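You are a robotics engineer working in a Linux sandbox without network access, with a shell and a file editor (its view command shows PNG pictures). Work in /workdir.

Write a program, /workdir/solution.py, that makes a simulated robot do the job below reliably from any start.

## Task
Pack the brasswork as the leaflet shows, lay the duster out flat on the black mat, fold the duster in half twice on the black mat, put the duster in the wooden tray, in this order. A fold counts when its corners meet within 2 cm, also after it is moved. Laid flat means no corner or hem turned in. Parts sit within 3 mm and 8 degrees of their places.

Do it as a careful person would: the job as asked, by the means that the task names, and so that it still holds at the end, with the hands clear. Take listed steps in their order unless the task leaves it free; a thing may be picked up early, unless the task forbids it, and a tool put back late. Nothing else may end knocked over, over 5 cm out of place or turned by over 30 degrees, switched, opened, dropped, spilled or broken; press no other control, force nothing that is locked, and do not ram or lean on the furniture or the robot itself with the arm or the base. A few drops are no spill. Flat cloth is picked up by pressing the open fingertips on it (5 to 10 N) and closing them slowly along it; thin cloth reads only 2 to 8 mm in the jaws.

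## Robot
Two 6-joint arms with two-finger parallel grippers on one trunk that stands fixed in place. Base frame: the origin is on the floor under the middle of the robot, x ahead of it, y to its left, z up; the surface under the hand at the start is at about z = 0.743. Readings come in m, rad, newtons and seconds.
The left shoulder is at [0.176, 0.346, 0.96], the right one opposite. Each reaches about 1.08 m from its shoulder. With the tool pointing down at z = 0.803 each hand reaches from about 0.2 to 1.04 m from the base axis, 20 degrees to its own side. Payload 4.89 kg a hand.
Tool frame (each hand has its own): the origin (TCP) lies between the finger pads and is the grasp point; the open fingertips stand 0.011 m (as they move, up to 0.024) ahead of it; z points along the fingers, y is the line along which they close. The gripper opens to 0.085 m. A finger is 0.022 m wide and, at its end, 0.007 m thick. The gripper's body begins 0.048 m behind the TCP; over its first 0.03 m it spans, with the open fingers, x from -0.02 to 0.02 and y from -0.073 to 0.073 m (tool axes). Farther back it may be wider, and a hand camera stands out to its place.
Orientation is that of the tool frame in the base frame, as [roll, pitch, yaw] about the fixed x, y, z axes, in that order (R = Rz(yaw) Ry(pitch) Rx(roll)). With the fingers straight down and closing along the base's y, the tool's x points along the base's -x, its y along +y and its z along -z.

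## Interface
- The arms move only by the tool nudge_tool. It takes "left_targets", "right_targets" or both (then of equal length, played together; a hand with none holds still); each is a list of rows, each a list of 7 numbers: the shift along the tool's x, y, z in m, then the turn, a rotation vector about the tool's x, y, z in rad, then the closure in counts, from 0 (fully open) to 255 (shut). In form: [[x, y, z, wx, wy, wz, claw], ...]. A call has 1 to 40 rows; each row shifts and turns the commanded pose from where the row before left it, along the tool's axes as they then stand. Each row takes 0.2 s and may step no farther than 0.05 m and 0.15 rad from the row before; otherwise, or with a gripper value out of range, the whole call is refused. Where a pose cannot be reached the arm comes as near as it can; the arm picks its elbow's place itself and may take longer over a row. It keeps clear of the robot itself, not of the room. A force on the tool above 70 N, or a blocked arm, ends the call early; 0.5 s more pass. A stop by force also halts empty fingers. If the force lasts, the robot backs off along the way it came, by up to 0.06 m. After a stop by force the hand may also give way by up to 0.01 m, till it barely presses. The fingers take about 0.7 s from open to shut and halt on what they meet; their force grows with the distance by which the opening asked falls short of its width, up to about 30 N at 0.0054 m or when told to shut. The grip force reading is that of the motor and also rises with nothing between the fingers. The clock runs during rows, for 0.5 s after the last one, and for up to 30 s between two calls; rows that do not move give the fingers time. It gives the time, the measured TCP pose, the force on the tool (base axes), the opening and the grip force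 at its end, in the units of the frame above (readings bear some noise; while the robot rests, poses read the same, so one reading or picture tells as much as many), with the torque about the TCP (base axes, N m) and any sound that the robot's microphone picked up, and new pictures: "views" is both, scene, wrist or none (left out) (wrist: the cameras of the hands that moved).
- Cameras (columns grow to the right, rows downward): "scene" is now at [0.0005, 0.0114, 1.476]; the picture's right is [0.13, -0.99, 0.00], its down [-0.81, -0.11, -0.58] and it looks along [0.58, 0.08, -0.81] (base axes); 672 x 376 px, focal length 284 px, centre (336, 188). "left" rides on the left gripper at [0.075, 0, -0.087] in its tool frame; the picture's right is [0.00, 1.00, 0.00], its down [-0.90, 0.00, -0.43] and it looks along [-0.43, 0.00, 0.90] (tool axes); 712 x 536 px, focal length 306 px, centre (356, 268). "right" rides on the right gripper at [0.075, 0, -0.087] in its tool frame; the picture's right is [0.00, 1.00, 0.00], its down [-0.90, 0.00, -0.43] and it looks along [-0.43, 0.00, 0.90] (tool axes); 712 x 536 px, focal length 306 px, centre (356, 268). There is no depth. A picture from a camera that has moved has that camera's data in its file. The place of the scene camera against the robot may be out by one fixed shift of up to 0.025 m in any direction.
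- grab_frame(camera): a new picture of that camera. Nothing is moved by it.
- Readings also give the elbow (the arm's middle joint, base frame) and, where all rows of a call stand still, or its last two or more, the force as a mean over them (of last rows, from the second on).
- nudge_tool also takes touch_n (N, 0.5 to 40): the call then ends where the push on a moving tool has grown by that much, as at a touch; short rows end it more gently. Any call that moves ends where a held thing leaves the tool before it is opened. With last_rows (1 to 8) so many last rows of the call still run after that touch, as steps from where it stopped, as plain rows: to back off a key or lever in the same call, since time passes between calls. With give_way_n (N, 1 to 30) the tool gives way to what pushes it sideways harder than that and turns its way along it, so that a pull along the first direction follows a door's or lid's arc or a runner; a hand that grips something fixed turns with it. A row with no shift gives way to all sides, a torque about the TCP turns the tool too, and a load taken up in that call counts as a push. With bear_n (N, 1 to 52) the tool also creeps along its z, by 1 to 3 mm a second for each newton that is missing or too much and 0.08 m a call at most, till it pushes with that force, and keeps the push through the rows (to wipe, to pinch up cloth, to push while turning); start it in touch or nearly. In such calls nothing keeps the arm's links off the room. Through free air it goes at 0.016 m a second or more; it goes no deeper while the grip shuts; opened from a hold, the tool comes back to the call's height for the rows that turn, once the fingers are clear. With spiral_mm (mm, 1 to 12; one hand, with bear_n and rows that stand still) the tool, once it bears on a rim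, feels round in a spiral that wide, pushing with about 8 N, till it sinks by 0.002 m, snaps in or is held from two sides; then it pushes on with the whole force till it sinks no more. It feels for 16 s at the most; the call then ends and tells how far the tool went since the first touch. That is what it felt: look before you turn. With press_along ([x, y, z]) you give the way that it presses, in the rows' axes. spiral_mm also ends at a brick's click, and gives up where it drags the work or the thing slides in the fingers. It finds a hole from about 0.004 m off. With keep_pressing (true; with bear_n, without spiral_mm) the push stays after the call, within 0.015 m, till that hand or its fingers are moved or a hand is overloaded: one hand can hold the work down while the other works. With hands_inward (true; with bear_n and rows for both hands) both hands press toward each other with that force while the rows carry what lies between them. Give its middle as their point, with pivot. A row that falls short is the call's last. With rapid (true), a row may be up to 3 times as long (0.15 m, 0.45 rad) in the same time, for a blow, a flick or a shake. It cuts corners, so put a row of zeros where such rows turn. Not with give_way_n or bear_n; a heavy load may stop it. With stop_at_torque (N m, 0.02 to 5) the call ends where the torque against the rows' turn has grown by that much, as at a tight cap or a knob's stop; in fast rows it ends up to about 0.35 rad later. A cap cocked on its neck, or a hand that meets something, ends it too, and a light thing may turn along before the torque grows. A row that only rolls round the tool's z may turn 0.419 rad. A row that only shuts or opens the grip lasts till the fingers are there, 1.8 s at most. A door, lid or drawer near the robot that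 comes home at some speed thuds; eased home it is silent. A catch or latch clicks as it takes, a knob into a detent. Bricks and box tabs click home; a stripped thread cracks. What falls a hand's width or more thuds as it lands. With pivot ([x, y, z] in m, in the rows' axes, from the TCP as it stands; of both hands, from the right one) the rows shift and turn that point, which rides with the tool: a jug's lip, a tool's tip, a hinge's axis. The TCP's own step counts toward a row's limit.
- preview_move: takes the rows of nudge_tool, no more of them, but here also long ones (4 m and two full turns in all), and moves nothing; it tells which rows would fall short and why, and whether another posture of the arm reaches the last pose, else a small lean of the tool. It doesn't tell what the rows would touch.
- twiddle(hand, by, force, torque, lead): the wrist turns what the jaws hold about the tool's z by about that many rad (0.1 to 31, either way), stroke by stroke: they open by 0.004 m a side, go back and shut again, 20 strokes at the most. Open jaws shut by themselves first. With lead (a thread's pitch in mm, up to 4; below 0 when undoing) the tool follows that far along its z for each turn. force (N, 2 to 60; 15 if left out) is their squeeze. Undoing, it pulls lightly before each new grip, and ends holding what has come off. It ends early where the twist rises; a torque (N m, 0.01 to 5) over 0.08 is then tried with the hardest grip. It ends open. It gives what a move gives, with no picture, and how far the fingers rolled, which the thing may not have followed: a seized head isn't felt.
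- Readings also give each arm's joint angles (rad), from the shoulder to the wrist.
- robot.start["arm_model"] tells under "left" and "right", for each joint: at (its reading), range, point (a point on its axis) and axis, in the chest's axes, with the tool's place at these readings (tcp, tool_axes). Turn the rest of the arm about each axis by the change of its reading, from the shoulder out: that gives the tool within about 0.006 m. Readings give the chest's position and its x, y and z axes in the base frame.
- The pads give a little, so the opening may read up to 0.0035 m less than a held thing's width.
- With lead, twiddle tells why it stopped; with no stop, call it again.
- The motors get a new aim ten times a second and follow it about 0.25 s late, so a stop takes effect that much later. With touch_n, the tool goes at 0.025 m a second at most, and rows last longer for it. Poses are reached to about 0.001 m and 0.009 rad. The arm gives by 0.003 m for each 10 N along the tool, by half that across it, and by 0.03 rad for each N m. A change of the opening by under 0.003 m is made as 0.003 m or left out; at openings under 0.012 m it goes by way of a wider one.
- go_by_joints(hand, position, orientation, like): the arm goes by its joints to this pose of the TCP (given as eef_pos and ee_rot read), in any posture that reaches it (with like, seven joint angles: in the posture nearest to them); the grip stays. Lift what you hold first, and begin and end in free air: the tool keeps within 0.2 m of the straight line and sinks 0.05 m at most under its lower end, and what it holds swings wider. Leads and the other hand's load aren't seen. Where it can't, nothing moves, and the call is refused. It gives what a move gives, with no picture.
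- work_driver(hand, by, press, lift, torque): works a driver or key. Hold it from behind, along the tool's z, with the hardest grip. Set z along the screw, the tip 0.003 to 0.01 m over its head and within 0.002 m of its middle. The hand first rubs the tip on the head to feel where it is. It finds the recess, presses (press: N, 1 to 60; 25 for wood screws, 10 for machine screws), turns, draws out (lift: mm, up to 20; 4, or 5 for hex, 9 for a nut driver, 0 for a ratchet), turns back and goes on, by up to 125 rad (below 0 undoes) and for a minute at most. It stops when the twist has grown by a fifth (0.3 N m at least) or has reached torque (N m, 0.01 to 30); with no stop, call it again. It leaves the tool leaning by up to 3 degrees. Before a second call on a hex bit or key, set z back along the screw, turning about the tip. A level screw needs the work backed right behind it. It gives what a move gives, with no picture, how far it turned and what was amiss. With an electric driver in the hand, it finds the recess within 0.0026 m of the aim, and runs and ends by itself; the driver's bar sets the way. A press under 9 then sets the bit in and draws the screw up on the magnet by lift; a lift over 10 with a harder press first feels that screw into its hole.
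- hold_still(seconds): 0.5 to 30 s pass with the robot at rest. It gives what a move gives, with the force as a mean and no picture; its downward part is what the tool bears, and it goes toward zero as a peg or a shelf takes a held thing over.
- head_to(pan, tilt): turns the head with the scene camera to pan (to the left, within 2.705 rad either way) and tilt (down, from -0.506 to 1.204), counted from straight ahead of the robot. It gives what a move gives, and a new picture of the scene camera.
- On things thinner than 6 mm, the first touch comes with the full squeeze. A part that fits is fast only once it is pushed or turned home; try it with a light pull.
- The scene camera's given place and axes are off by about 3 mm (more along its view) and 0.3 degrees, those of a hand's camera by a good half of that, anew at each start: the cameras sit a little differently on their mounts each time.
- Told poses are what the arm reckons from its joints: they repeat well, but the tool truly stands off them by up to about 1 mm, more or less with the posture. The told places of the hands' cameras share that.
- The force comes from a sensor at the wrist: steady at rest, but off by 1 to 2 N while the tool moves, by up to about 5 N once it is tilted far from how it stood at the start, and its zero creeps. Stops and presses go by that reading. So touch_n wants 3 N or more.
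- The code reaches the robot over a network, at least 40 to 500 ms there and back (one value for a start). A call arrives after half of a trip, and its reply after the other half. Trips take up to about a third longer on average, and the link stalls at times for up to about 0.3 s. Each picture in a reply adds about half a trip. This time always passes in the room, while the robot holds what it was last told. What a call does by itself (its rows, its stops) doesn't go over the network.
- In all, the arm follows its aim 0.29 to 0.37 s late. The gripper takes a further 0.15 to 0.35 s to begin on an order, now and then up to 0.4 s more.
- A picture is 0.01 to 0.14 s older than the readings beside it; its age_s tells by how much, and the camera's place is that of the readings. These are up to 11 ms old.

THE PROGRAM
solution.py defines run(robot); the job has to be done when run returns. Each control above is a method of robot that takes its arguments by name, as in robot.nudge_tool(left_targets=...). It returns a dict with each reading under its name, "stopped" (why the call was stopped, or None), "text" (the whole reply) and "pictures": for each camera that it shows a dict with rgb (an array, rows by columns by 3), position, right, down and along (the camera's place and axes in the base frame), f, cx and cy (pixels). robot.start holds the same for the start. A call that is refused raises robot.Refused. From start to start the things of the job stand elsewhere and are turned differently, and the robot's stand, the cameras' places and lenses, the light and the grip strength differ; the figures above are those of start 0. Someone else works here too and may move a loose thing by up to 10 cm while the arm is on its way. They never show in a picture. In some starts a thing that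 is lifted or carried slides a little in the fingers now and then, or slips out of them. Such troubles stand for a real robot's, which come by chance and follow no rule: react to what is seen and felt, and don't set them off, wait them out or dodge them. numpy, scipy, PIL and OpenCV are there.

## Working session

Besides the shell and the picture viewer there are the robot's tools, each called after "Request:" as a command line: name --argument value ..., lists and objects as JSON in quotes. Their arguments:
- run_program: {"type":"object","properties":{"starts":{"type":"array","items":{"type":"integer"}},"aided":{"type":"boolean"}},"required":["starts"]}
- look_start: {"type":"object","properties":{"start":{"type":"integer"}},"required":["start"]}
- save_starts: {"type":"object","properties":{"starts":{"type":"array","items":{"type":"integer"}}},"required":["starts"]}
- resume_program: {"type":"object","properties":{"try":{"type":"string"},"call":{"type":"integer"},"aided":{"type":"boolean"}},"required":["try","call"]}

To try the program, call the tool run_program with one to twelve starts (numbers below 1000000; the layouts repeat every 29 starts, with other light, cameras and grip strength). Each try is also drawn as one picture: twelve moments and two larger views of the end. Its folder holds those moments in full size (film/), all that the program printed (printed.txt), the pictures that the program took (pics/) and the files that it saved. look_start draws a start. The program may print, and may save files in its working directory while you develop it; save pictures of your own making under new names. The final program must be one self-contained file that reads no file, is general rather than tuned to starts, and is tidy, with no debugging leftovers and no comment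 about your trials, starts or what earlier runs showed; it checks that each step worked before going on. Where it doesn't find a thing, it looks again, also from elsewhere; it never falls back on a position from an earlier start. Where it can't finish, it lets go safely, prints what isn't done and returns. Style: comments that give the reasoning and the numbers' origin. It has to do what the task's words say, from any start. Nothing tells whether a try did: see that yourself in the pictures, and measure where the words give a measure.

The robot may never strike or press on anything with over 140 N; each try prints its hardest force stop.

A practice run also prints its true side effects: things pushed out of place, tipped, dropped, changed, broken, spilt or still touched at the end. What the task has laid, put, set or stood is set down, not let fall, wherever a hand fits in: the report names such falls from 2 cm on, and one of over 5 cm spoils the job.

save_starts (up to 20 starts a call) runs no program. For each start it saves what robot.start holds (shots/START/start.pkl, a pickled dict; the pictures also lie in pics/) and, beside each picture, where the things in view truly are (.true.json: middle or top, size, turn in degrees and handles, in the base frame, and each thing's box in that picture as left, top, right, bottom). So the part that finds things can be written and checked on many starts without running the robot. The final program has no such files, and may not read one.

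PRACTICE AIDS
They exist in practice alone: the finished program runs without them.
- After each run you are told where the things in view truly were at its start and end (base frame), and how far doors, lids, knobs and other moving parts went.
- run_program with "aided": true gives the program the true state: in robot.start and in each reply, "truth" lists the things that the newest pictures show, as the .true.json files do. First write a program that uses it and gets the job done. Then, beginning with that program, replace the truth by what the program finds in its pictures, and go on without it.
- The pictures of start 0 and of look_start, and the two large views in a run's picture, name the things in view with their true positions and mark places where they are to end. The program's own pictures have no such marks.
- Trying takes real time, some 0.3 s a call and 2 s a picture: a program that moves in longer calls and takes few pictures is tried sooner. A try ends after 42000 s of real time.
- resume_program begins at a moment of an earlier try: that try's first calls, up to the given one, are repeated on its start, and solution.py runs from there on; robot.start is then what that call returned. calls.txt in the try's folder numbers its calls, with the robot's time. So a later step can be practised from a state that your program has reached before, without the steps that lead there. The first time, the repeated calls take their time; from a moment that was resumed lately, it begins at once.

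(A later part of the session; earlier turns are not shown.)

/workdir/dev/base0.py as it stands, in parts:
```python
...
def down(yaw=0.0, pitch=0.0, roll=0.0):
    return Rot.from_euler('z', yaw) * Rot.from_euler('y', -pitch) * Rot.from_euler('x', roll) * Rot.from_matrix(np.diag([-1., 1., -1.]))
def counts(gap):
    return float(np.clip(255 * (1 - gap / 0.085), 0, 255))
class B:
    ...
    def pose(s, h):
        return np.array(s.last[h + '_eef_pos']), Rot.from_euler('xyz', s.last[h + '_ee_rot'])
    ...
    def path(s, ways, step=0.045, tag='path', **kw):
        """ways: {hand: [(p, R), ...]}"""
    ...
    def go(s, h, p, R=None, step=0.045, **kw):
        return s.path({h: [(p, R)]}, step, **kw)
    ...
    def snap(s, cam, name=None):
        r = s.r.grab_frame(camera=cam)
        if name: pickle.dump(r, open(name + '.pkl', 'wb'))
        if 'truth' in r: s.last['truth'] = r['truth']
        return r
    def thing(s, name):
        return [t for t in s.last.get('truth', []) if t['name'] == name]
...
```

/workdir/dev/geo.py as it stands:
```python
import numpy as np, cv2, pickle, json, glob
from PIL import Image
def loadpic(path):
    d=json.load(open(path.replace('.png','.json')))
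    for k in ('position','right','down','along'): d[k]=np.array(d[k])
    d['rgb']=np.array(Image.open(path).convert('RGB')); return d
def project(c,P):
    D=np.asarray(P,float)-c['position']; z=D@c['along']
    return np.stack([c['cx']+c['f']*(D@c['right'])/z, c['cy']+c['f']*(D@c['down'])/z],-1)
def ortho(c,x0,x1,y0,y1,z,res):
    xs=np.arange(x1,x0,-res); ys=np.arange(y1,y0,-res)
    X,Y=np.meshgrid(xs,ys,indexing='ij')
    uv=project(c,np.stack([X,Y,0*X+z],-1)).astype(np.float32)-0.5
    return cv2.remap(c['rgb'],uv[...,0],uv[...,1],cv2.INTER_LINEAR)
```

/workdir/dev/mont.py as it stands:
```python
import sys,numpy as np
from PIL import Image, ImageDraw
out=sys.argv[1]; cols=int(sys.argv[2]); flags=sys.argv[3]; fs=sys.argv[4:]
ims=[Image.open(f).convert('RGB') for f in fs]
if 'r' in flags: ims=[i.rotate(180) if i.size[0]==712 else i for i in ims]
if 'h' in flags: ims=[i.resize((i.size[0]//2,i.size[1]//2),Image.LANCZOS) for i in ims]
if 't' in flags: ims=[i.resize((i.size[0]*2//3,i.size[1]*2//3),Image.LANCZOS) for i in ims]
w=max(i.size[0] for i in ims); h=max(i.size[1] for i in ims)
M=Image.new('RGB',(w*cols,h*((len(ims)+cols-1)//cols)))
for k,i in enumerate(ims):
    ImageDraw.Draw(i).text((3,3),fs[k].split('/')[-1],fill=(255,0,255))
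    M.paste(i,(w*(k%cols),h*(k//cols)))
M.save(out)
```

```bash
cd /workdir; cat solution.py | sed -n 1,400p; cat shots/0/pics/*scene.true.json | head -150
```

```text
import numpy as np, cv2, pickle, time
from scipy.spatial.transform import Rotation as Rot
np.set_printoptions(suppress=True, precision=4, linewidth=200)
L, R = 'left', 'right'
def down(yaw=0.0, pitch=0.0, roll=0.0):
    return Rot.from_euler('z', yaw) * Rot.from_euler('y', -pitch) * Rot.from_euler('x', roll) * Rot.from_matrix(np.diag([-1., 1., -1.]))
def counts(gap):
    return float(np.clip(255 * (1 - gap / 0.085), 0, 255))
class B:
    def __init__(s, robot):
        s.r = robot; s.last = robot.start
        s.claw = {h: (255 if s.last[h + '_finger_gap'] < 0.012 else counts(s.last[h + '_finger_gap'])) for h in (L, R)}
    def pose(s, h):
        return np.array(s.last[h + '_eef_pos']), Rot.from_euler('xyz', s.last[h + '_ee_rot'])
    def show(s, tag, hs):
        for h in hs:
            print(tag, h, np.array(s.last[h + '_eef_pos']), 'F', s.last[h + '_contact_force'], 'gap', s.last[h + '_finger_gap'], s.last[h + '_finger_force'], s.last['stopped'], 't', s.last['time'])
    def path(s, ways, step=0.045, tag='path', **kw):
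        """ways: {hand: [(p, R), ...]}"""
        cur = {h: s.pose(h) for h in ways}
        rows = {h: [] for h in ways}
        for k in range(len(next(iter(ways.values())))):
            tg = {h: (np.array(ways[h][k][0], float), ways[h][k][1] if ways[h][k][1] is not None else cur[h][1]) for h in ways}
            n = 1
            for h in ways:
                n = max(n, np.ceil(np.linalg.norm(tg[h][0] - cur[h][0]) / step), np.ceil((cur[h][1].inv() * tg[h][1]).magnitude() / 0.14))
            for h in ways:
                w = (cur[h][1].inv() * tg[h][1]).as_rotvec()
                for i in range(int(n)):
                    Ri = cur[h][1] * Rot.from_rotvec(w * i / n)
                    rows[h].append([float(v) for v in [*Ri.inv().apply((tg[h][0] - cur[h][0]) / n), *(w / n), s.claw[h]]])
                cur[h] = tg[h]
        N = len(next(iter(rows.values())))
        for i in range(0, N, 40):
            s.last = s.r.nudge_tool(**{h + '_targets': rows[h][i:i + 40] for h in ways}, **kw)
            if s.last['stopped']: break
        s.show(tag, ways)
        return s.last
    def go(s, h, p, R=None, step=0.045, **kw):
        return s.path({h: [(p, R)]}, step, **kw)
    def grip(s, hs, seq, **kw):
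        s.last = s.r.nudge_tool(**{h + '_targets': [[0, 0, 0, 0, 0, 0, float(c)] for c in seq] for h in hs}, **kw)
        for h in hs: s.claw[h] = float(seq[-1])
        s.show('grip', hs)
        return s.last
    def snap(s, cam, name=None):
        r = s.r.grab_frame(camera=cam)
        if name: pickle.dump(r, open(name + '.pkl', 'wb'))
        if 'truth' in r: s.last['truth'] = r['truth']
        return r
    def thing(s, name):
        return [t for t in s.last.get('truth', []) if t['name'] == name]
    def corners(s, tag=''):
        d = s.thing('duster')
        if d:
            print('DUSTER', tag, {k: v for k, v in d[0].items() if k not in ('box', 'name', 'corners')})
            return np.array(d[0]['own_corners'])


AX = {L: np.array([0.06, 0.42]), R: np.array([0.06, -0.42])}
def unit(v): return np.asarray(v, float) / np.linalg.norm(v)
def rel(b, d, step=0.03, **kw):
    return b.path({h: [(b.pose(h)[0] + np.array(v), None)] for h, v in d.items()}, step=step, **kw)
def look(b, m, tag='look'):
    b.path({L: [(b.pose(L)[0] * [1, 1, 0] + [0, 0, max(0.86, b.pose(L)[0][2])], None), ([m[0] - 0.1, m[1] + 0.42, 1.0], down())], R: [(b.pose(R)[0] * [1, 1, 0] + [0, 0, max(0.86, b.pose(R)[0][2])], None), ([m[0] + 0.1, m[1] - 0.08, 1.08], down(0, -0.25))]}, tag='look')
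    b.snap(R); return b.corners(tag)
def slide(b, ways, tilt=0.0, f=7, step=0.02):
    """ways: {hand: [xy, ...]} fingertip tracks"""
    rot = {}
    for h, w in ways.items():
        d = w[0] - AX[h]
        rot[h] = down(np.arctan2(d[1], d[0]) if tilt else 0.0, tilt)
        b.claw[h] = 255
    tcp = lambda h, xy, z: np.array([*xy, z]) - rot[h].apply([0, 0, 0.024])
    z0 = 0.752 + 0.011 * np.sin(tilt)
    b.path({h: [(tcp(h, w[0], 0.86), rot[h]), (tcp(h, w[0], z0), rot[h])] for h, w in ways.items()}, tag='over')
    pa = [float(v) for v in rot[h].inv().apply([0, 0, -1])]
    b.grip(list(ways), [255] * 6, bear_n=f, press_along=pa)
    b.path({h: [(b.pose(h)[0] + [*(q - w[0]), 0], None) for q in w[1:]] for h, w in ways.items()}, step=step, bear_n=f, press_along=pa, tag='slid')
    b.corners('slid')
    rel(b, {h: [0, 0, 0.1] for h in ways}, step=0.045)
def lay(b):
    C = b.corners()[:, :2]
    m = np.array(b.thing('black mat')[0]['top'])[:2]
    t = np.array(b.thing('wooden tray')[0]['centre'])[:2]
    e = unit(C[3] - C[0]); n = np.array([e[1], -e[0]])
    sa = 0.035
    while np.linalg.norm(np.maximum(np.abs(C[0] + sa * e + 0.022 * n - t) - 0.125, 0)) < 0.05: sa += 0.005
    sc = 0.345
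    while np.linalg.norm(C[0] + sc * e + 0.022 * n - AX[R]) > 1.0: sc -= 0.005
    a, c = C[0] + sa * e + 0.022 * n, C[0] + sc * e + 0.022 * n
    d = max(np.linalg.norm(a - AX[L]), np.linalg.norm(c - AX[R]))
    tilt = float(np.clip((d - 0.86) / 0.14 * 0.55, 0, 0.55))
    print('stage1', sa, sc, a, c, d, tilt)
    mid = (a + c) / 2; half = np.linalg.norm(c - a) / 2
    end = np.array([C[:, 0].mean() - 0.19 + (sa + sc) / 2, m[1] - 0.01])
    b.claw = {L: 255, R: 255}
    b.path({L: [([0.5, m[1] + 0.1, 1.0], down())], R: [([0.75, m[1] - 0.25, 1.0], down())]})
    slide(b, {L: [a, end - [half, 0]], R: [c, end + [half, 0]]}, tilt)
    C = b.corners()[:, :2]
    e = unit(C[1] - C[0]); n = np.array([-e[1], e[0]])
    a, c = C[0] + 0.035 * e + 0.025 * n, C[0] + 0.27 * e + 0.025 * n
    tx = m[0] - 0.19 + 0.025
    ya = m[1] - 0.04 + 0.19 - 0.035
    slide(b, {L: [a, np.array([a[0] - 0.03, ya - 0.03]), np.array([a[0] - 0.1, ya]), np.array([tx, ya])], R: [c, np.array([a[0] - 0.03, ya - 0.265]), np.array([a[0] - 0.1, ya - 0.235]), np.array([tx, ya - 0.235])]})
    return m
def pinch(b, spots, gap=0.085, f=8, n=14, shift=None, pics=False, parts=1):
    """spots: {hand: (xy, rot)}; shift: {hand: xy vector travelled while closing}"""
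    hs = list(spots)
    for h in hs: b.claw[h] = counts(gap)
    b.path({h: [([*spots[h][0], 0.86], spots[h][1]), ([*spots[h][0], 0.775], spots[h][1])] for h in hs}, tag='over')
    c0 = counts(gap)
    b.grip(hs, [c0] * 10, bear_n=f)
    seq = np.linspace(c0, 255, n + 1)[1:]
    d = {h: np.zeros(3) if shift is None else spots[h][1].inv().apply([*shift[h], 0]) / n for h in hs}
    k = 0
    per = int(np.ceil(n / parts))
    while k < n:
        part = seq[k:k + per]
        lead = [[0, 0, 0, 0, 0, 0, float(seq[k - 1])]] * 3 if k else []
        b.last = b.r.nudge_tool(**{h + '_targets': lead + [[*map(float, d[h]), 0, 0, 0, float(c)] for c in part] for h in hs}, bear_n=f)
        b.show('closing', hs)
        if b.last['stopped']:
            k += max(1, int(b.last['stopped'].split('row ')[1].split()[0]) - len(lead))
        else: k += per
    for h in hs: b.claw[h] = 255
    b.corners('pinched')
    if pics:
        for h in hs: b.snap(h)
def keep(b, ways, **kw):
    """path that goes on after a stop"""
    for k in range(len(next(iter(ways.values())))):
        for _ in range(3):
            if not b.path({h: [w[k]] for h, w in ways.items()}, **kw)['stopped']: break
def lay_down(b, hs, d, hang=0.19, tilt=0.8):
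    """lift the ridge and lay it down toward d"""
    p = {h: b.pose(h)[0] for h in hs}; r = {h: b.pose(h)[1] for h in hs}
    d3 = np.array([*d, 0.0]); Z = np.array([0, 0, 1.0])
    turn = lambda a: Rot.from_rotvec(np.cross(Z, d3) * a)
    top = hang - 0.025
    keep(b, {h: [(p[h] + top * Z - 0.1 * d3, None)] for h in hs}, step=0.015, tag='lifted')
    b.corners('lifted'); b.snap('scene')
    b.path({h: [(p[h] + (top - 0.02) * Z - 0.04 * d3, r[h] * Rot.identity()), (p[h] + 0.07 * Z + 0.07 * d3, turn(tilt * 0.6) * r[h]), (p[h] + 0.012 * Z + 0.13 * d3, turn(tilt) * r[h])] for h in hs}, step=0.015, tag='laid')
    b.corners('laid')
    b.grip(hs, [counts(0.02)] * 2)
    rel(b, {h: 0.05 * d3 + 0.01 * Z for h in hs}, step=0.015)
    b.corners('released')

def run(robot):
    b = B(robot)
    m = np.array([0.535, 0.1])
    b.snap(R); C = b.corners()[:, :2]
    # does the top layer slide alone?
    for top, bot, s in ((3, 0, -1), (2, 1, 1)):
        h = L if s < 0 else R
        a = C[top] + [-0.022, s * 0.025]
        slide(b, {h: [a, a + (C[bot] - C[top])]}, f=4, step=0.005)
        C = b.corners('fix')[:, :2]
    y = C[:, 1].mean(); x = C[:, 0].mean()
    b.path({L: [([0.4, 0.15, 0.9], down(0, 0.4))], R: [([x, -0.1, 0.9], down(0, -0.4))]})
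    pinch(b, {L: (np.array([x - 0.165, y]), down(0, 0.4)), R: (np.array([x - 0.018, y]), down(0, -0.4))}, pics=True)
    rel(b, {L: [0, 0, 0.05], R: [0, 0, 0.05]}, step=0.015)
    b.snap(L); b.snap(R); b.corners()
    rel(b, {L: [0, 0, -0.05], R: [0, 0, -0.05]}, step=0.015)
    lay_down(b, [L, R], np.array([0, -1.0]), tilt=0.6)
    look(b, m, 'FOLD2')
_run = run
def run(robot):
    import sys, traceback
    old = sys.stdout; sys.stdout = open('log.txt', 'w', buffering=1)
    try: _run(robot)
    except Exception: traceback.print_exc(file=sys.stdout); traceback.print_exc(file=old)
    finally: sys.stdout.close(); sys.stdout = old
{"time_s": 0.0, "things": [{"name": "engine lamp", "centre": [0.451, 0.706, 0.773], "size": [0.032, 0.035, 0.066], "yaw": -23.0, "tilt": 0, "foot_top_z": [0.74, 0.806]}, {"name": "safety valve", "centre": [0.416, 0.572, 0.769], "size": [0.038, 0.038, 0.058], "yaw": -5.0, "tilt": 0, "foot_top_z": [0.74, 0.798], "box": [156, 180, 177, 199]}, {"name": "engine lamp", "centre": [0.548, 0.661, 0.773], "size": [0.032, 0.035, 0.066], "yaw": 61.0, "tilt": 0, "foot_top_z": [0.74, 0.806], "box": [150, 145, 170, 165]}, {"name": "grease cup", "centre": [0.426, 0.429, 0.758], "size": [0.029, 0.029, 0.036], "yaw": -166.0, "tilt": 0, "foot_top_z": [0.74, 0.776], "box": [208, 187, 222, 201]}, {"name": "whistle", "centre": [0.419, 0.487, 0.777], "size": [0.02, 0.02, 0.075], "yaw": -14.0, "tilt": 0, "foot_top_z": [0.74, 0.815], "box": [186, 182, 202, 200]}, {"name": "grease cup", "centre": [0.464, 0.628, 0.758], "size": [0.029, 0.029, 0.036], "yaw": 4.0, "tilt": 0, "foot_top_z": [0.74, 0.776], "box": [151, 170, 166, 182]}, {"name": "duster", "centre": [0.765, -0.352, 0.742], "corners": [[0.537, -0.466, 0.755], [0.891, -0.583, 0.737], [0.992, -0.216, 0.741], [0.629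, -0.112, 0.744]], "top_z": 0.776, "own_corners": [[0.629, -0.112, 0.744], [0.537, -0.466, 0.755], [0.891, -0.583, 0.737], [0.992, -0.216, 0.741]], "lies_open": 1.0, "box": [397, 99, 525, 196]}, {"name": "black mat", "top": [0.535, 0.1, 0.743], "size": [0.56, 0.42], "yaw": 90.0}, {"name": "brass tray", "top": [0.456, -0.332, 0.745], "size": [0.24, 0.24], "yaw": -86.0}, {"name": "wooden tray", "centre": [0.456, -0.332, 0.754], "size": [0.25, 0.25, 0.028], "yaw": -86.0, "tilt": 0, "foot_top_z": [0.74, 0.768], "box": [425, 176, 536, 260]}, {"name": "carrying block", "centre": [0.57, 0.495, 0.752], "size": [0.19, 0.12, 0.024], "yaw": -90.0, "tilt": 0, "foot_top_z": [0.74, 0.764], "box": [177, 140, 247, 177]}]}
```

```bash
cd /workdir; ls runs/004_start0 runs/004_start0/pics; python dev/mont.py dev/m.png 2 r runs/004_start0/pics/016_left.png runs/004_start0/pics/018_left.png runs/004_start0/pics/020_left.png runs/004_start0/pics/023_left.png runs/004_start0/pics/026_left.png runs/004_start0/pics/028_left.png
```

```text
runs/004_start0:
b1.pkl
b2.pkl
b3.pkl
b4.pkl
b5.pkl
b6.pkl
calls.txt
film
film.png
leaf1.pkl
leaf2.pkl
leaf3.pkl
leaf4.pkl
leaf5.pkl
pics
printed.txt
solution.py

runs/004_start0/pics:
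000_left.json
000_left.png
000_right.json
000_right.png
000_scene.json
000_scene.png
004_left.json
004_left.png
006_left.json
006_left.png
008_left.json
008_left.png
011_left.json
011_left.png
013_left.json
013_left.png
016_left.json
016_left.png
018_left.json
018_left.png
020_left.json
020_left.png
023_left.json
023_left.png
026_left.json
026_left.png
028_left.json
028_left.png
030_scene.json
030_scene.png
```

View /workdir/dev/m.png

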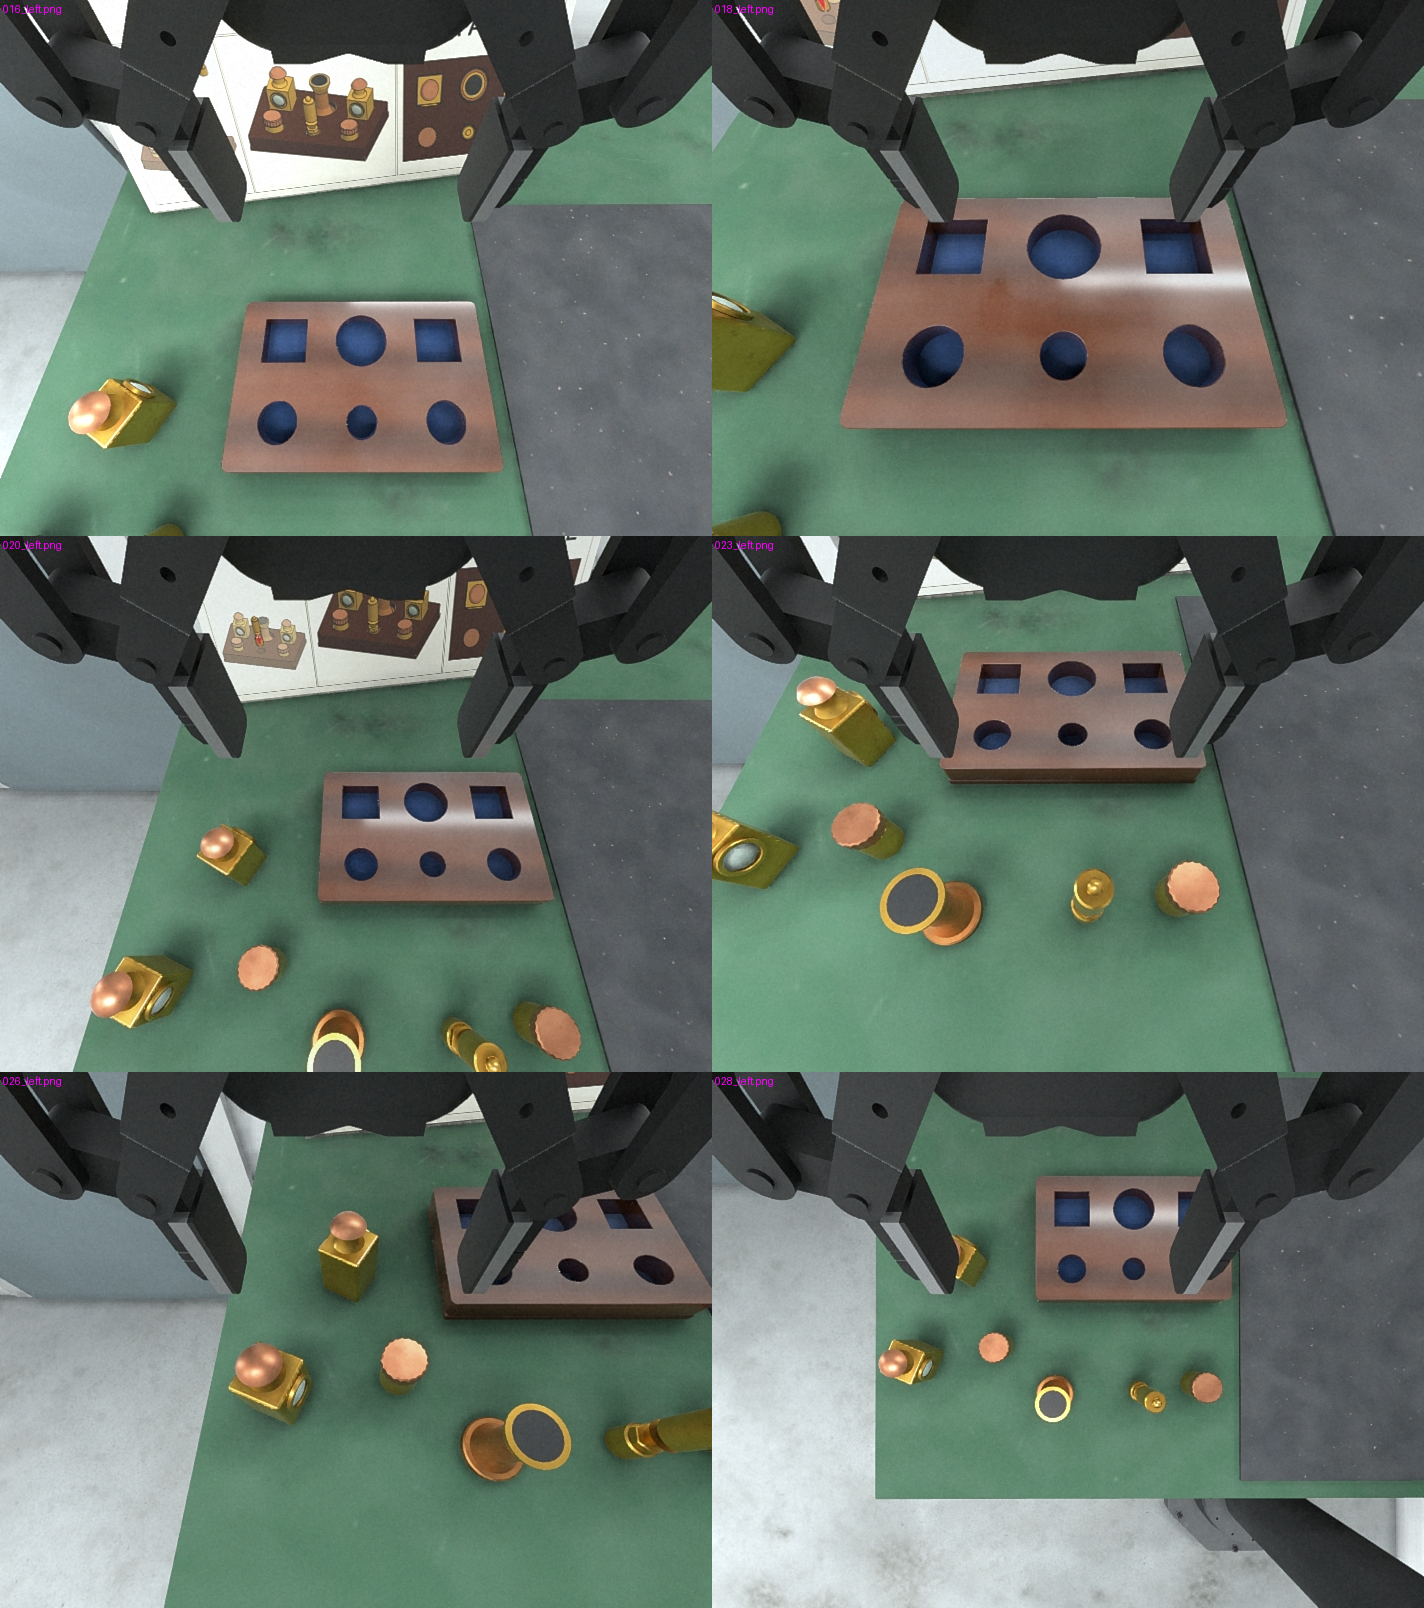

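View /workdir/start0/pics/000_scene.png

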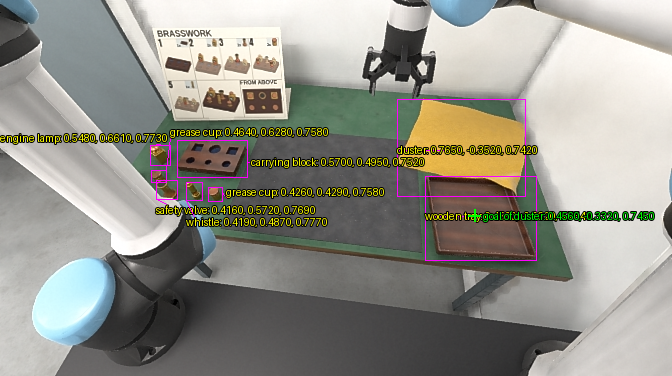

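```bash
cd /workdir; cat > dev/stat.py <<'E'
import json,glob,numpy as np,itertools
np.set_printoptions(suppress=True,precision=3,linewidth=200)
allp=[]
for s in range(29):
    things={}
    for f in glob.glob(f'shots/{s}/pics/*.true.json'):
        for t in json.load(open(f))['things']:
            things[(t['name'],tuple(t.get('centre',t.get('top'))))]=t
    T=list(things.values())
    m=np.array([t for t in T if t['name']=='black mat'][0]['top'])
    P=[(t['name'][:4],np.array(t['centre'])[:2]-m[:2],t['yaw']) for t in T if t['name'] in('engine lamp','safety valve','grease cup','whistle')]
    b=[t for t in T if t['name']=='carrying block'][0]
    d=min(np.linalg.norm(a[1]-c[1]) for a,c in itertools.combinations(P,2))
    print(s,m[:2],np.array(b['centre'])[:2]-m[:2],b['yaw'],len(P),round(d,3),' '.join(f'{n}({p[0]:.2f},{p[1]:.2f},{y:.0f})' for n,p,y in sorted(P,key=lambda q:q[0])))
    allp+= [p for n,p,y in P]
allp=np.array(allp); print(allp.min(0),allp.max(0))
import cv2
im=np.full((700,700,3),255,np.uint8)
for p in allp: cv2.circle(im,(int(650-(p[1]-0.2)*1200),int(350-p[0]*1200)),4,(0,0,255),-1)
cv2.rectangle(im,(int(650-(0.49-0.2)*1200),int(350-0.095*1200)),(int(650-(0.3-0.2)*1200),int(350+0.025*1200)),(0,0,0))
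cv2.imwrite('dev/m2.png',im)
E
python dev/stat.py
cat > dev/t.py <<'E'
import sys; sys.path.insert(0,'dev')
from geo import *
ims=[]
for n in ('016','018','020'):
    c=loadpic(f'runs/004_start0/pics/{n}_left.png')
    o=ortho(c,0.57-0.07,0.57+0.07,0.495-0.11,0.495+0.11,0.764,0.00025)
    ims.append(o)
    b=o.astype(int); m=((b[...,2]-b[...,0]>10)).astype(np.uint8)
    N,lab,st,ce=cv2.connectedComponentsWithStats(m)
    for i in range(1,N):
        if st[i,4]>2000: print(n,np.round([0.07-ce[i,1]*0.00025,0.11-ce[i,0]*0.00025],4),st[i,2:4]*0.25)
Image.fromarray(np.vstack(ims)).save('dev/m.png')
E
python dev/t.py
```

```text
0 [0.535 0.1  ] [0.035 0.395] -90.0 6 0.058 engi(-0.08,0.61,-23) engi(0.01,0.56,61) grea(-0.11,0.33,-166) grea(-0.07,0.53,4) safe(-0.12,0.47,-5) whis(-0.12,0.39,-14)
1 [0.635 0.1  ] [0.035 0.395] -90.0 6 0.061 engi(-0.16,0.47,-112) engi(-0.00,0.54,27) grea(-0.07,0.36,110) grea(-0.11,0.60,-57) safe(-0.16,0.38,-158) whis(-0.09,0.30,80)
2 [0.585 0.   ] [0.035 0.395] -90.0 6 0.063 engi(-0.12,0.37,7) engi(-0.15,0.44,40) grea(-0.22,0.31,-40) grea(-0.19,0.37,4) safe(0.02,0.58,143) whis(-0.06,0.46,-87)
3 [0.635 0.   ] [0.035 0.395] -90.0 6 0.056 engi(-0.18,0.48,55) engi(-0.07,0.39,-72) grea(-0.17,0.36,162) grea(-0.08,0.45,82) safe(-0.11,0.33,-65) whis(0.01,0.52,7)
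4 [0.535 0.1  ] [0.035 0.395] -90.0 5 0.084 engi(-0.12,0.47,125) engi(-0.05,0.56,-94) grea(-0.18,0.35,-2) grea(-0.08,0.40,38) safe(-0.10,0.31,178)
016 [0.0605 0.0011] [214.  65.]
016 [0.0266 0.0014] [38.5  37.25]
016 [0.0267 0.0603] [33.  32.5]
016 [ 0.0267 -0.0579] [32.75 32.5 ]
016 [-0.0376  0.0813] [138.5 109. ]
016 [-0.0305  0.0609] [27. 27.]
016 [-0.0306 -0.0582] [26.   26.75]
016 [-0.0305  0.0011] [20.5  21.25]
016 [-0.0637 -0.0793] [72.5  25.75]
018 [-0.0195  0.0913] [110.75 140.  ]
018 [0.0651 0.002 ] [125.5  11. ]
018 [0.0226 0.002 ] [38.75 30.  ]
018 [0.0222 0.0575] [27.5 24.5]
018 [ 0.0218 -0.0556] [31.25 24.75]
018 [-0.0312  0.0605] [27.   26.75]
018 [-0.0322 -0.056 ] [25.5  26.75]
018 [-0.0307  0.0014] [20.75 20.25]
018 [-0.0656 -0.0773] [51.   15.25]
020 [0.066  0.0781] [38.25 10.  ]
020 [0.0663 0.0262] [65.75  9.5 ]
020 [ 0.0663 -0.0534] [92.5  9.5]
020 [0.0563 0.1032] [13.5 19. ]
020 [0.0234 0.0036] [37.75 33.75]
020 [0.0233 0.0614] [33.25 26.75]
020 [ 0.0233 -0.0545] [27.   26.75]
020 [-0.0424  0.1052] [17.25 78.75]
020 [-0.0315  0.0615] [27.25 25.25]
020 [-0.033  -0.0553] [23.5  24.25]
020 [-0.032   0.0027] [19.75 19.25]Traceback (most recent call last):
  File "/workdir/dev/stat.py", line 12, in <module>
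    b=[t for t in T if t['name']=='carrying block'][0]
      ~~~~~~~~~~~~~~~~~~~~~~~~~~~~~~~~~~~~~~~~~~~~~^^^
IndexError: list index out of range
```

View /workdir/dev/m.png

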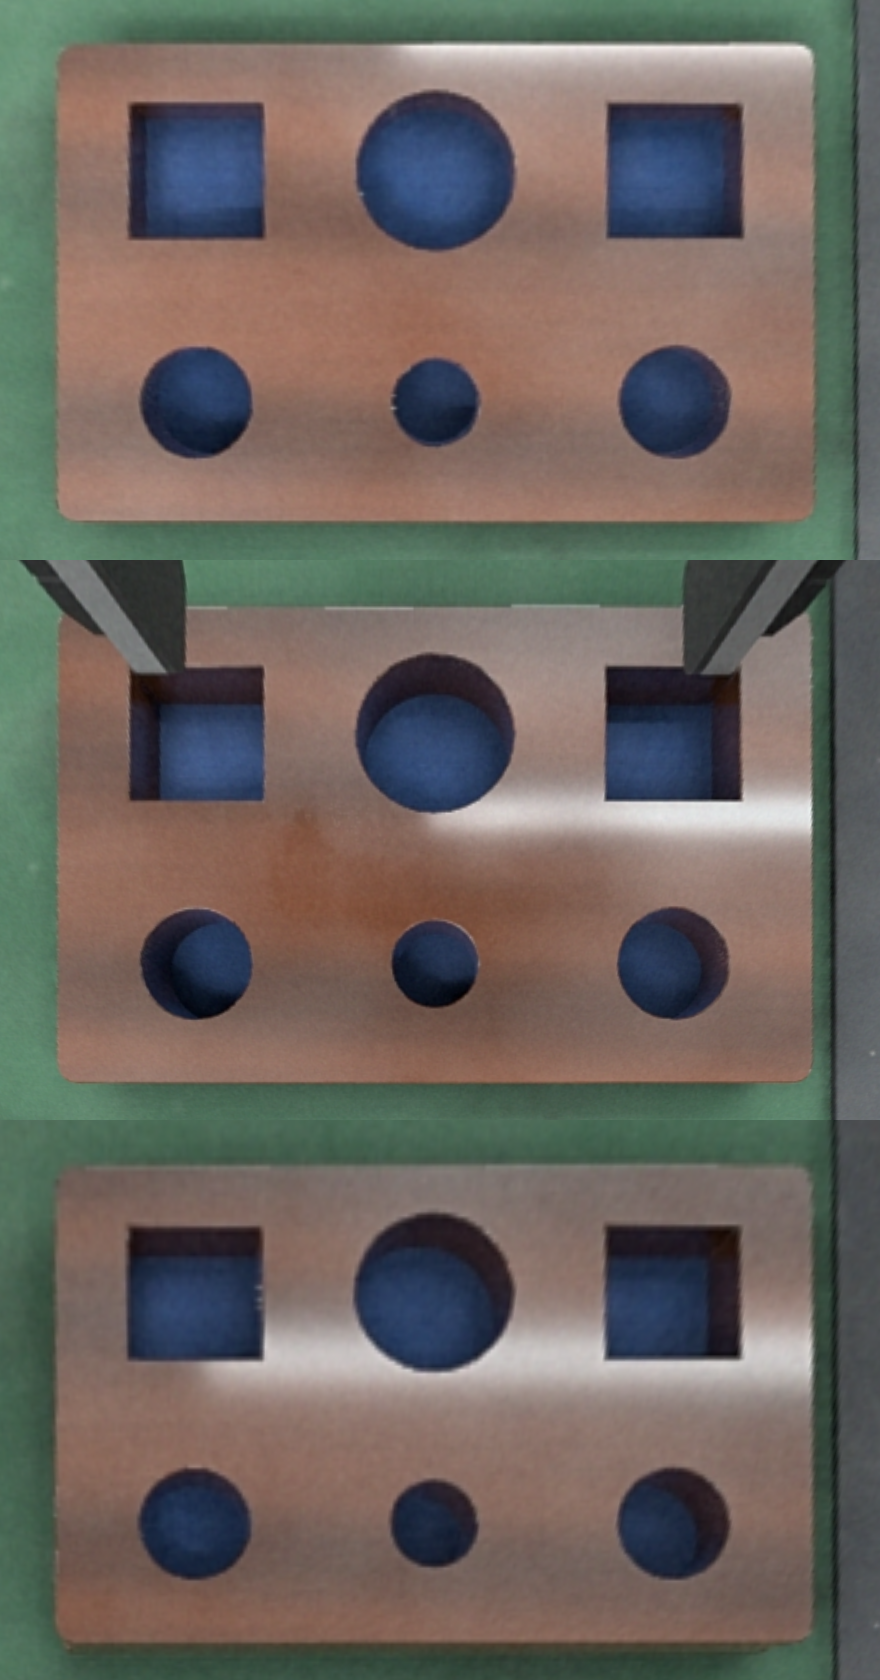

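View /workdir/dev/m2.png

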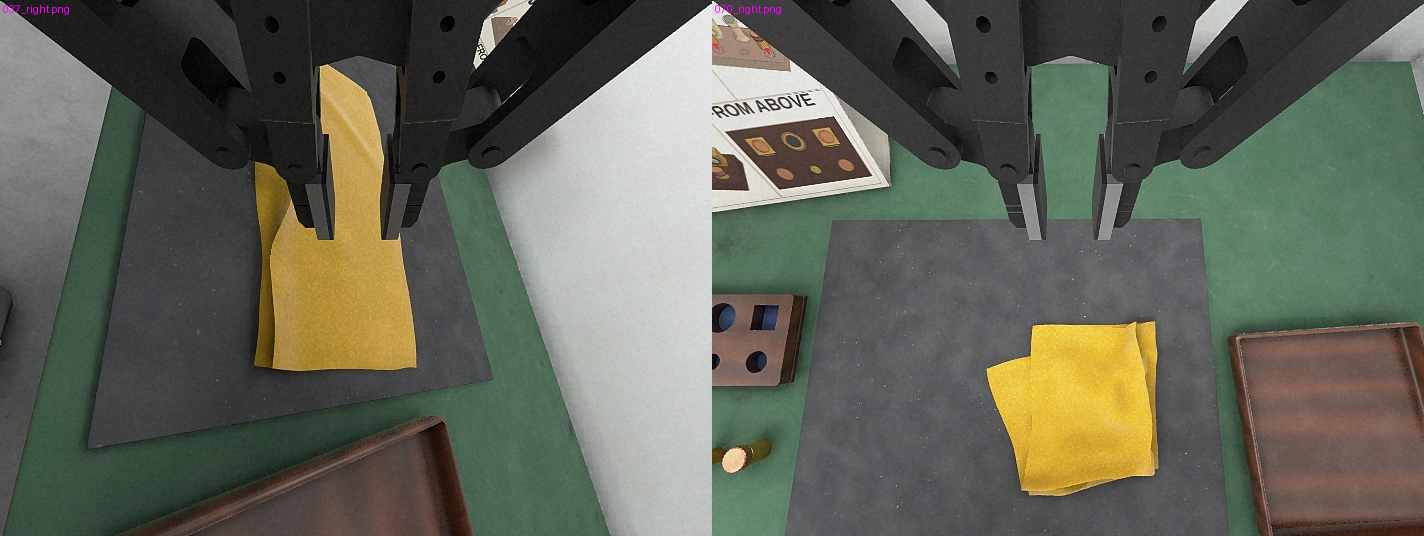

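```bash
cd /workdir; cat > dev/e1.py <<'E'
import json
def run(robot):
    b = B(robot)
    def shot(name):
        r = b.snap(L)
        c = r['pictures'][L]
        pickle.dump(dict(pic=c, truth=r.get('truth'), tcp=b.pose(L)[0], rot=b.pose(L)[1].as_matrix(), gap=b.last['left_finger_gap'], q=b.last['left_joint angles']), open(name + '.pkl', 'wb'))
    b.go(L, [0.53, 0.5, 1.1], down(0, -0.25)); shot('survey')
    blk = np.array(b.thing('carrying block')[0]['centre'])
    b.go(L, [blk[0] + 0.0, blk[1] + 0.06, 1.08], down(0, -0.25)); shot('survey2')
    parts = [t for t in b.last['truth'] if t['name'] in ('engine lamp', 'safety valve', 'grease cup', 'whistle')]
    b.go(L, [blk[0] + 0.08, blk[1] - 0.02, 1.02], down(0, 0.7)); shot('leaflet')
    for k, yaw in enumerate((0, 1.5, -1.5)):
        b.go(L, blk + Rot.from_euler('z', yaw).apply([0.045, 0, 0.12]), down(yaw)); shot('block%d' % k)
    for k, t in enumerate(parts):
        c = np.array(t['centre'])
        yaw = (k % 3 - 1) * 0.8
        b.claw[L] = counts(0.05)
        b.go(L, [c[0], c[1], 0.86], down(yaw)); shot('part%d' % k)
    b.claw[L] = 0
    seen = set()
    for k, t in enumerate(parts):
        if t['name'] in seen: continue
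        seen.add(t['name'])
        c = np.array(t['centre'])
        b.go(L, [c[0] - 0.02, c[1], 0.885], down(0, 0.65)); shot('side%d' % k)
E
cat dev/base0.py dev/e1.py dev/logwrap.py > solution.py
```

```text
(no output)
```

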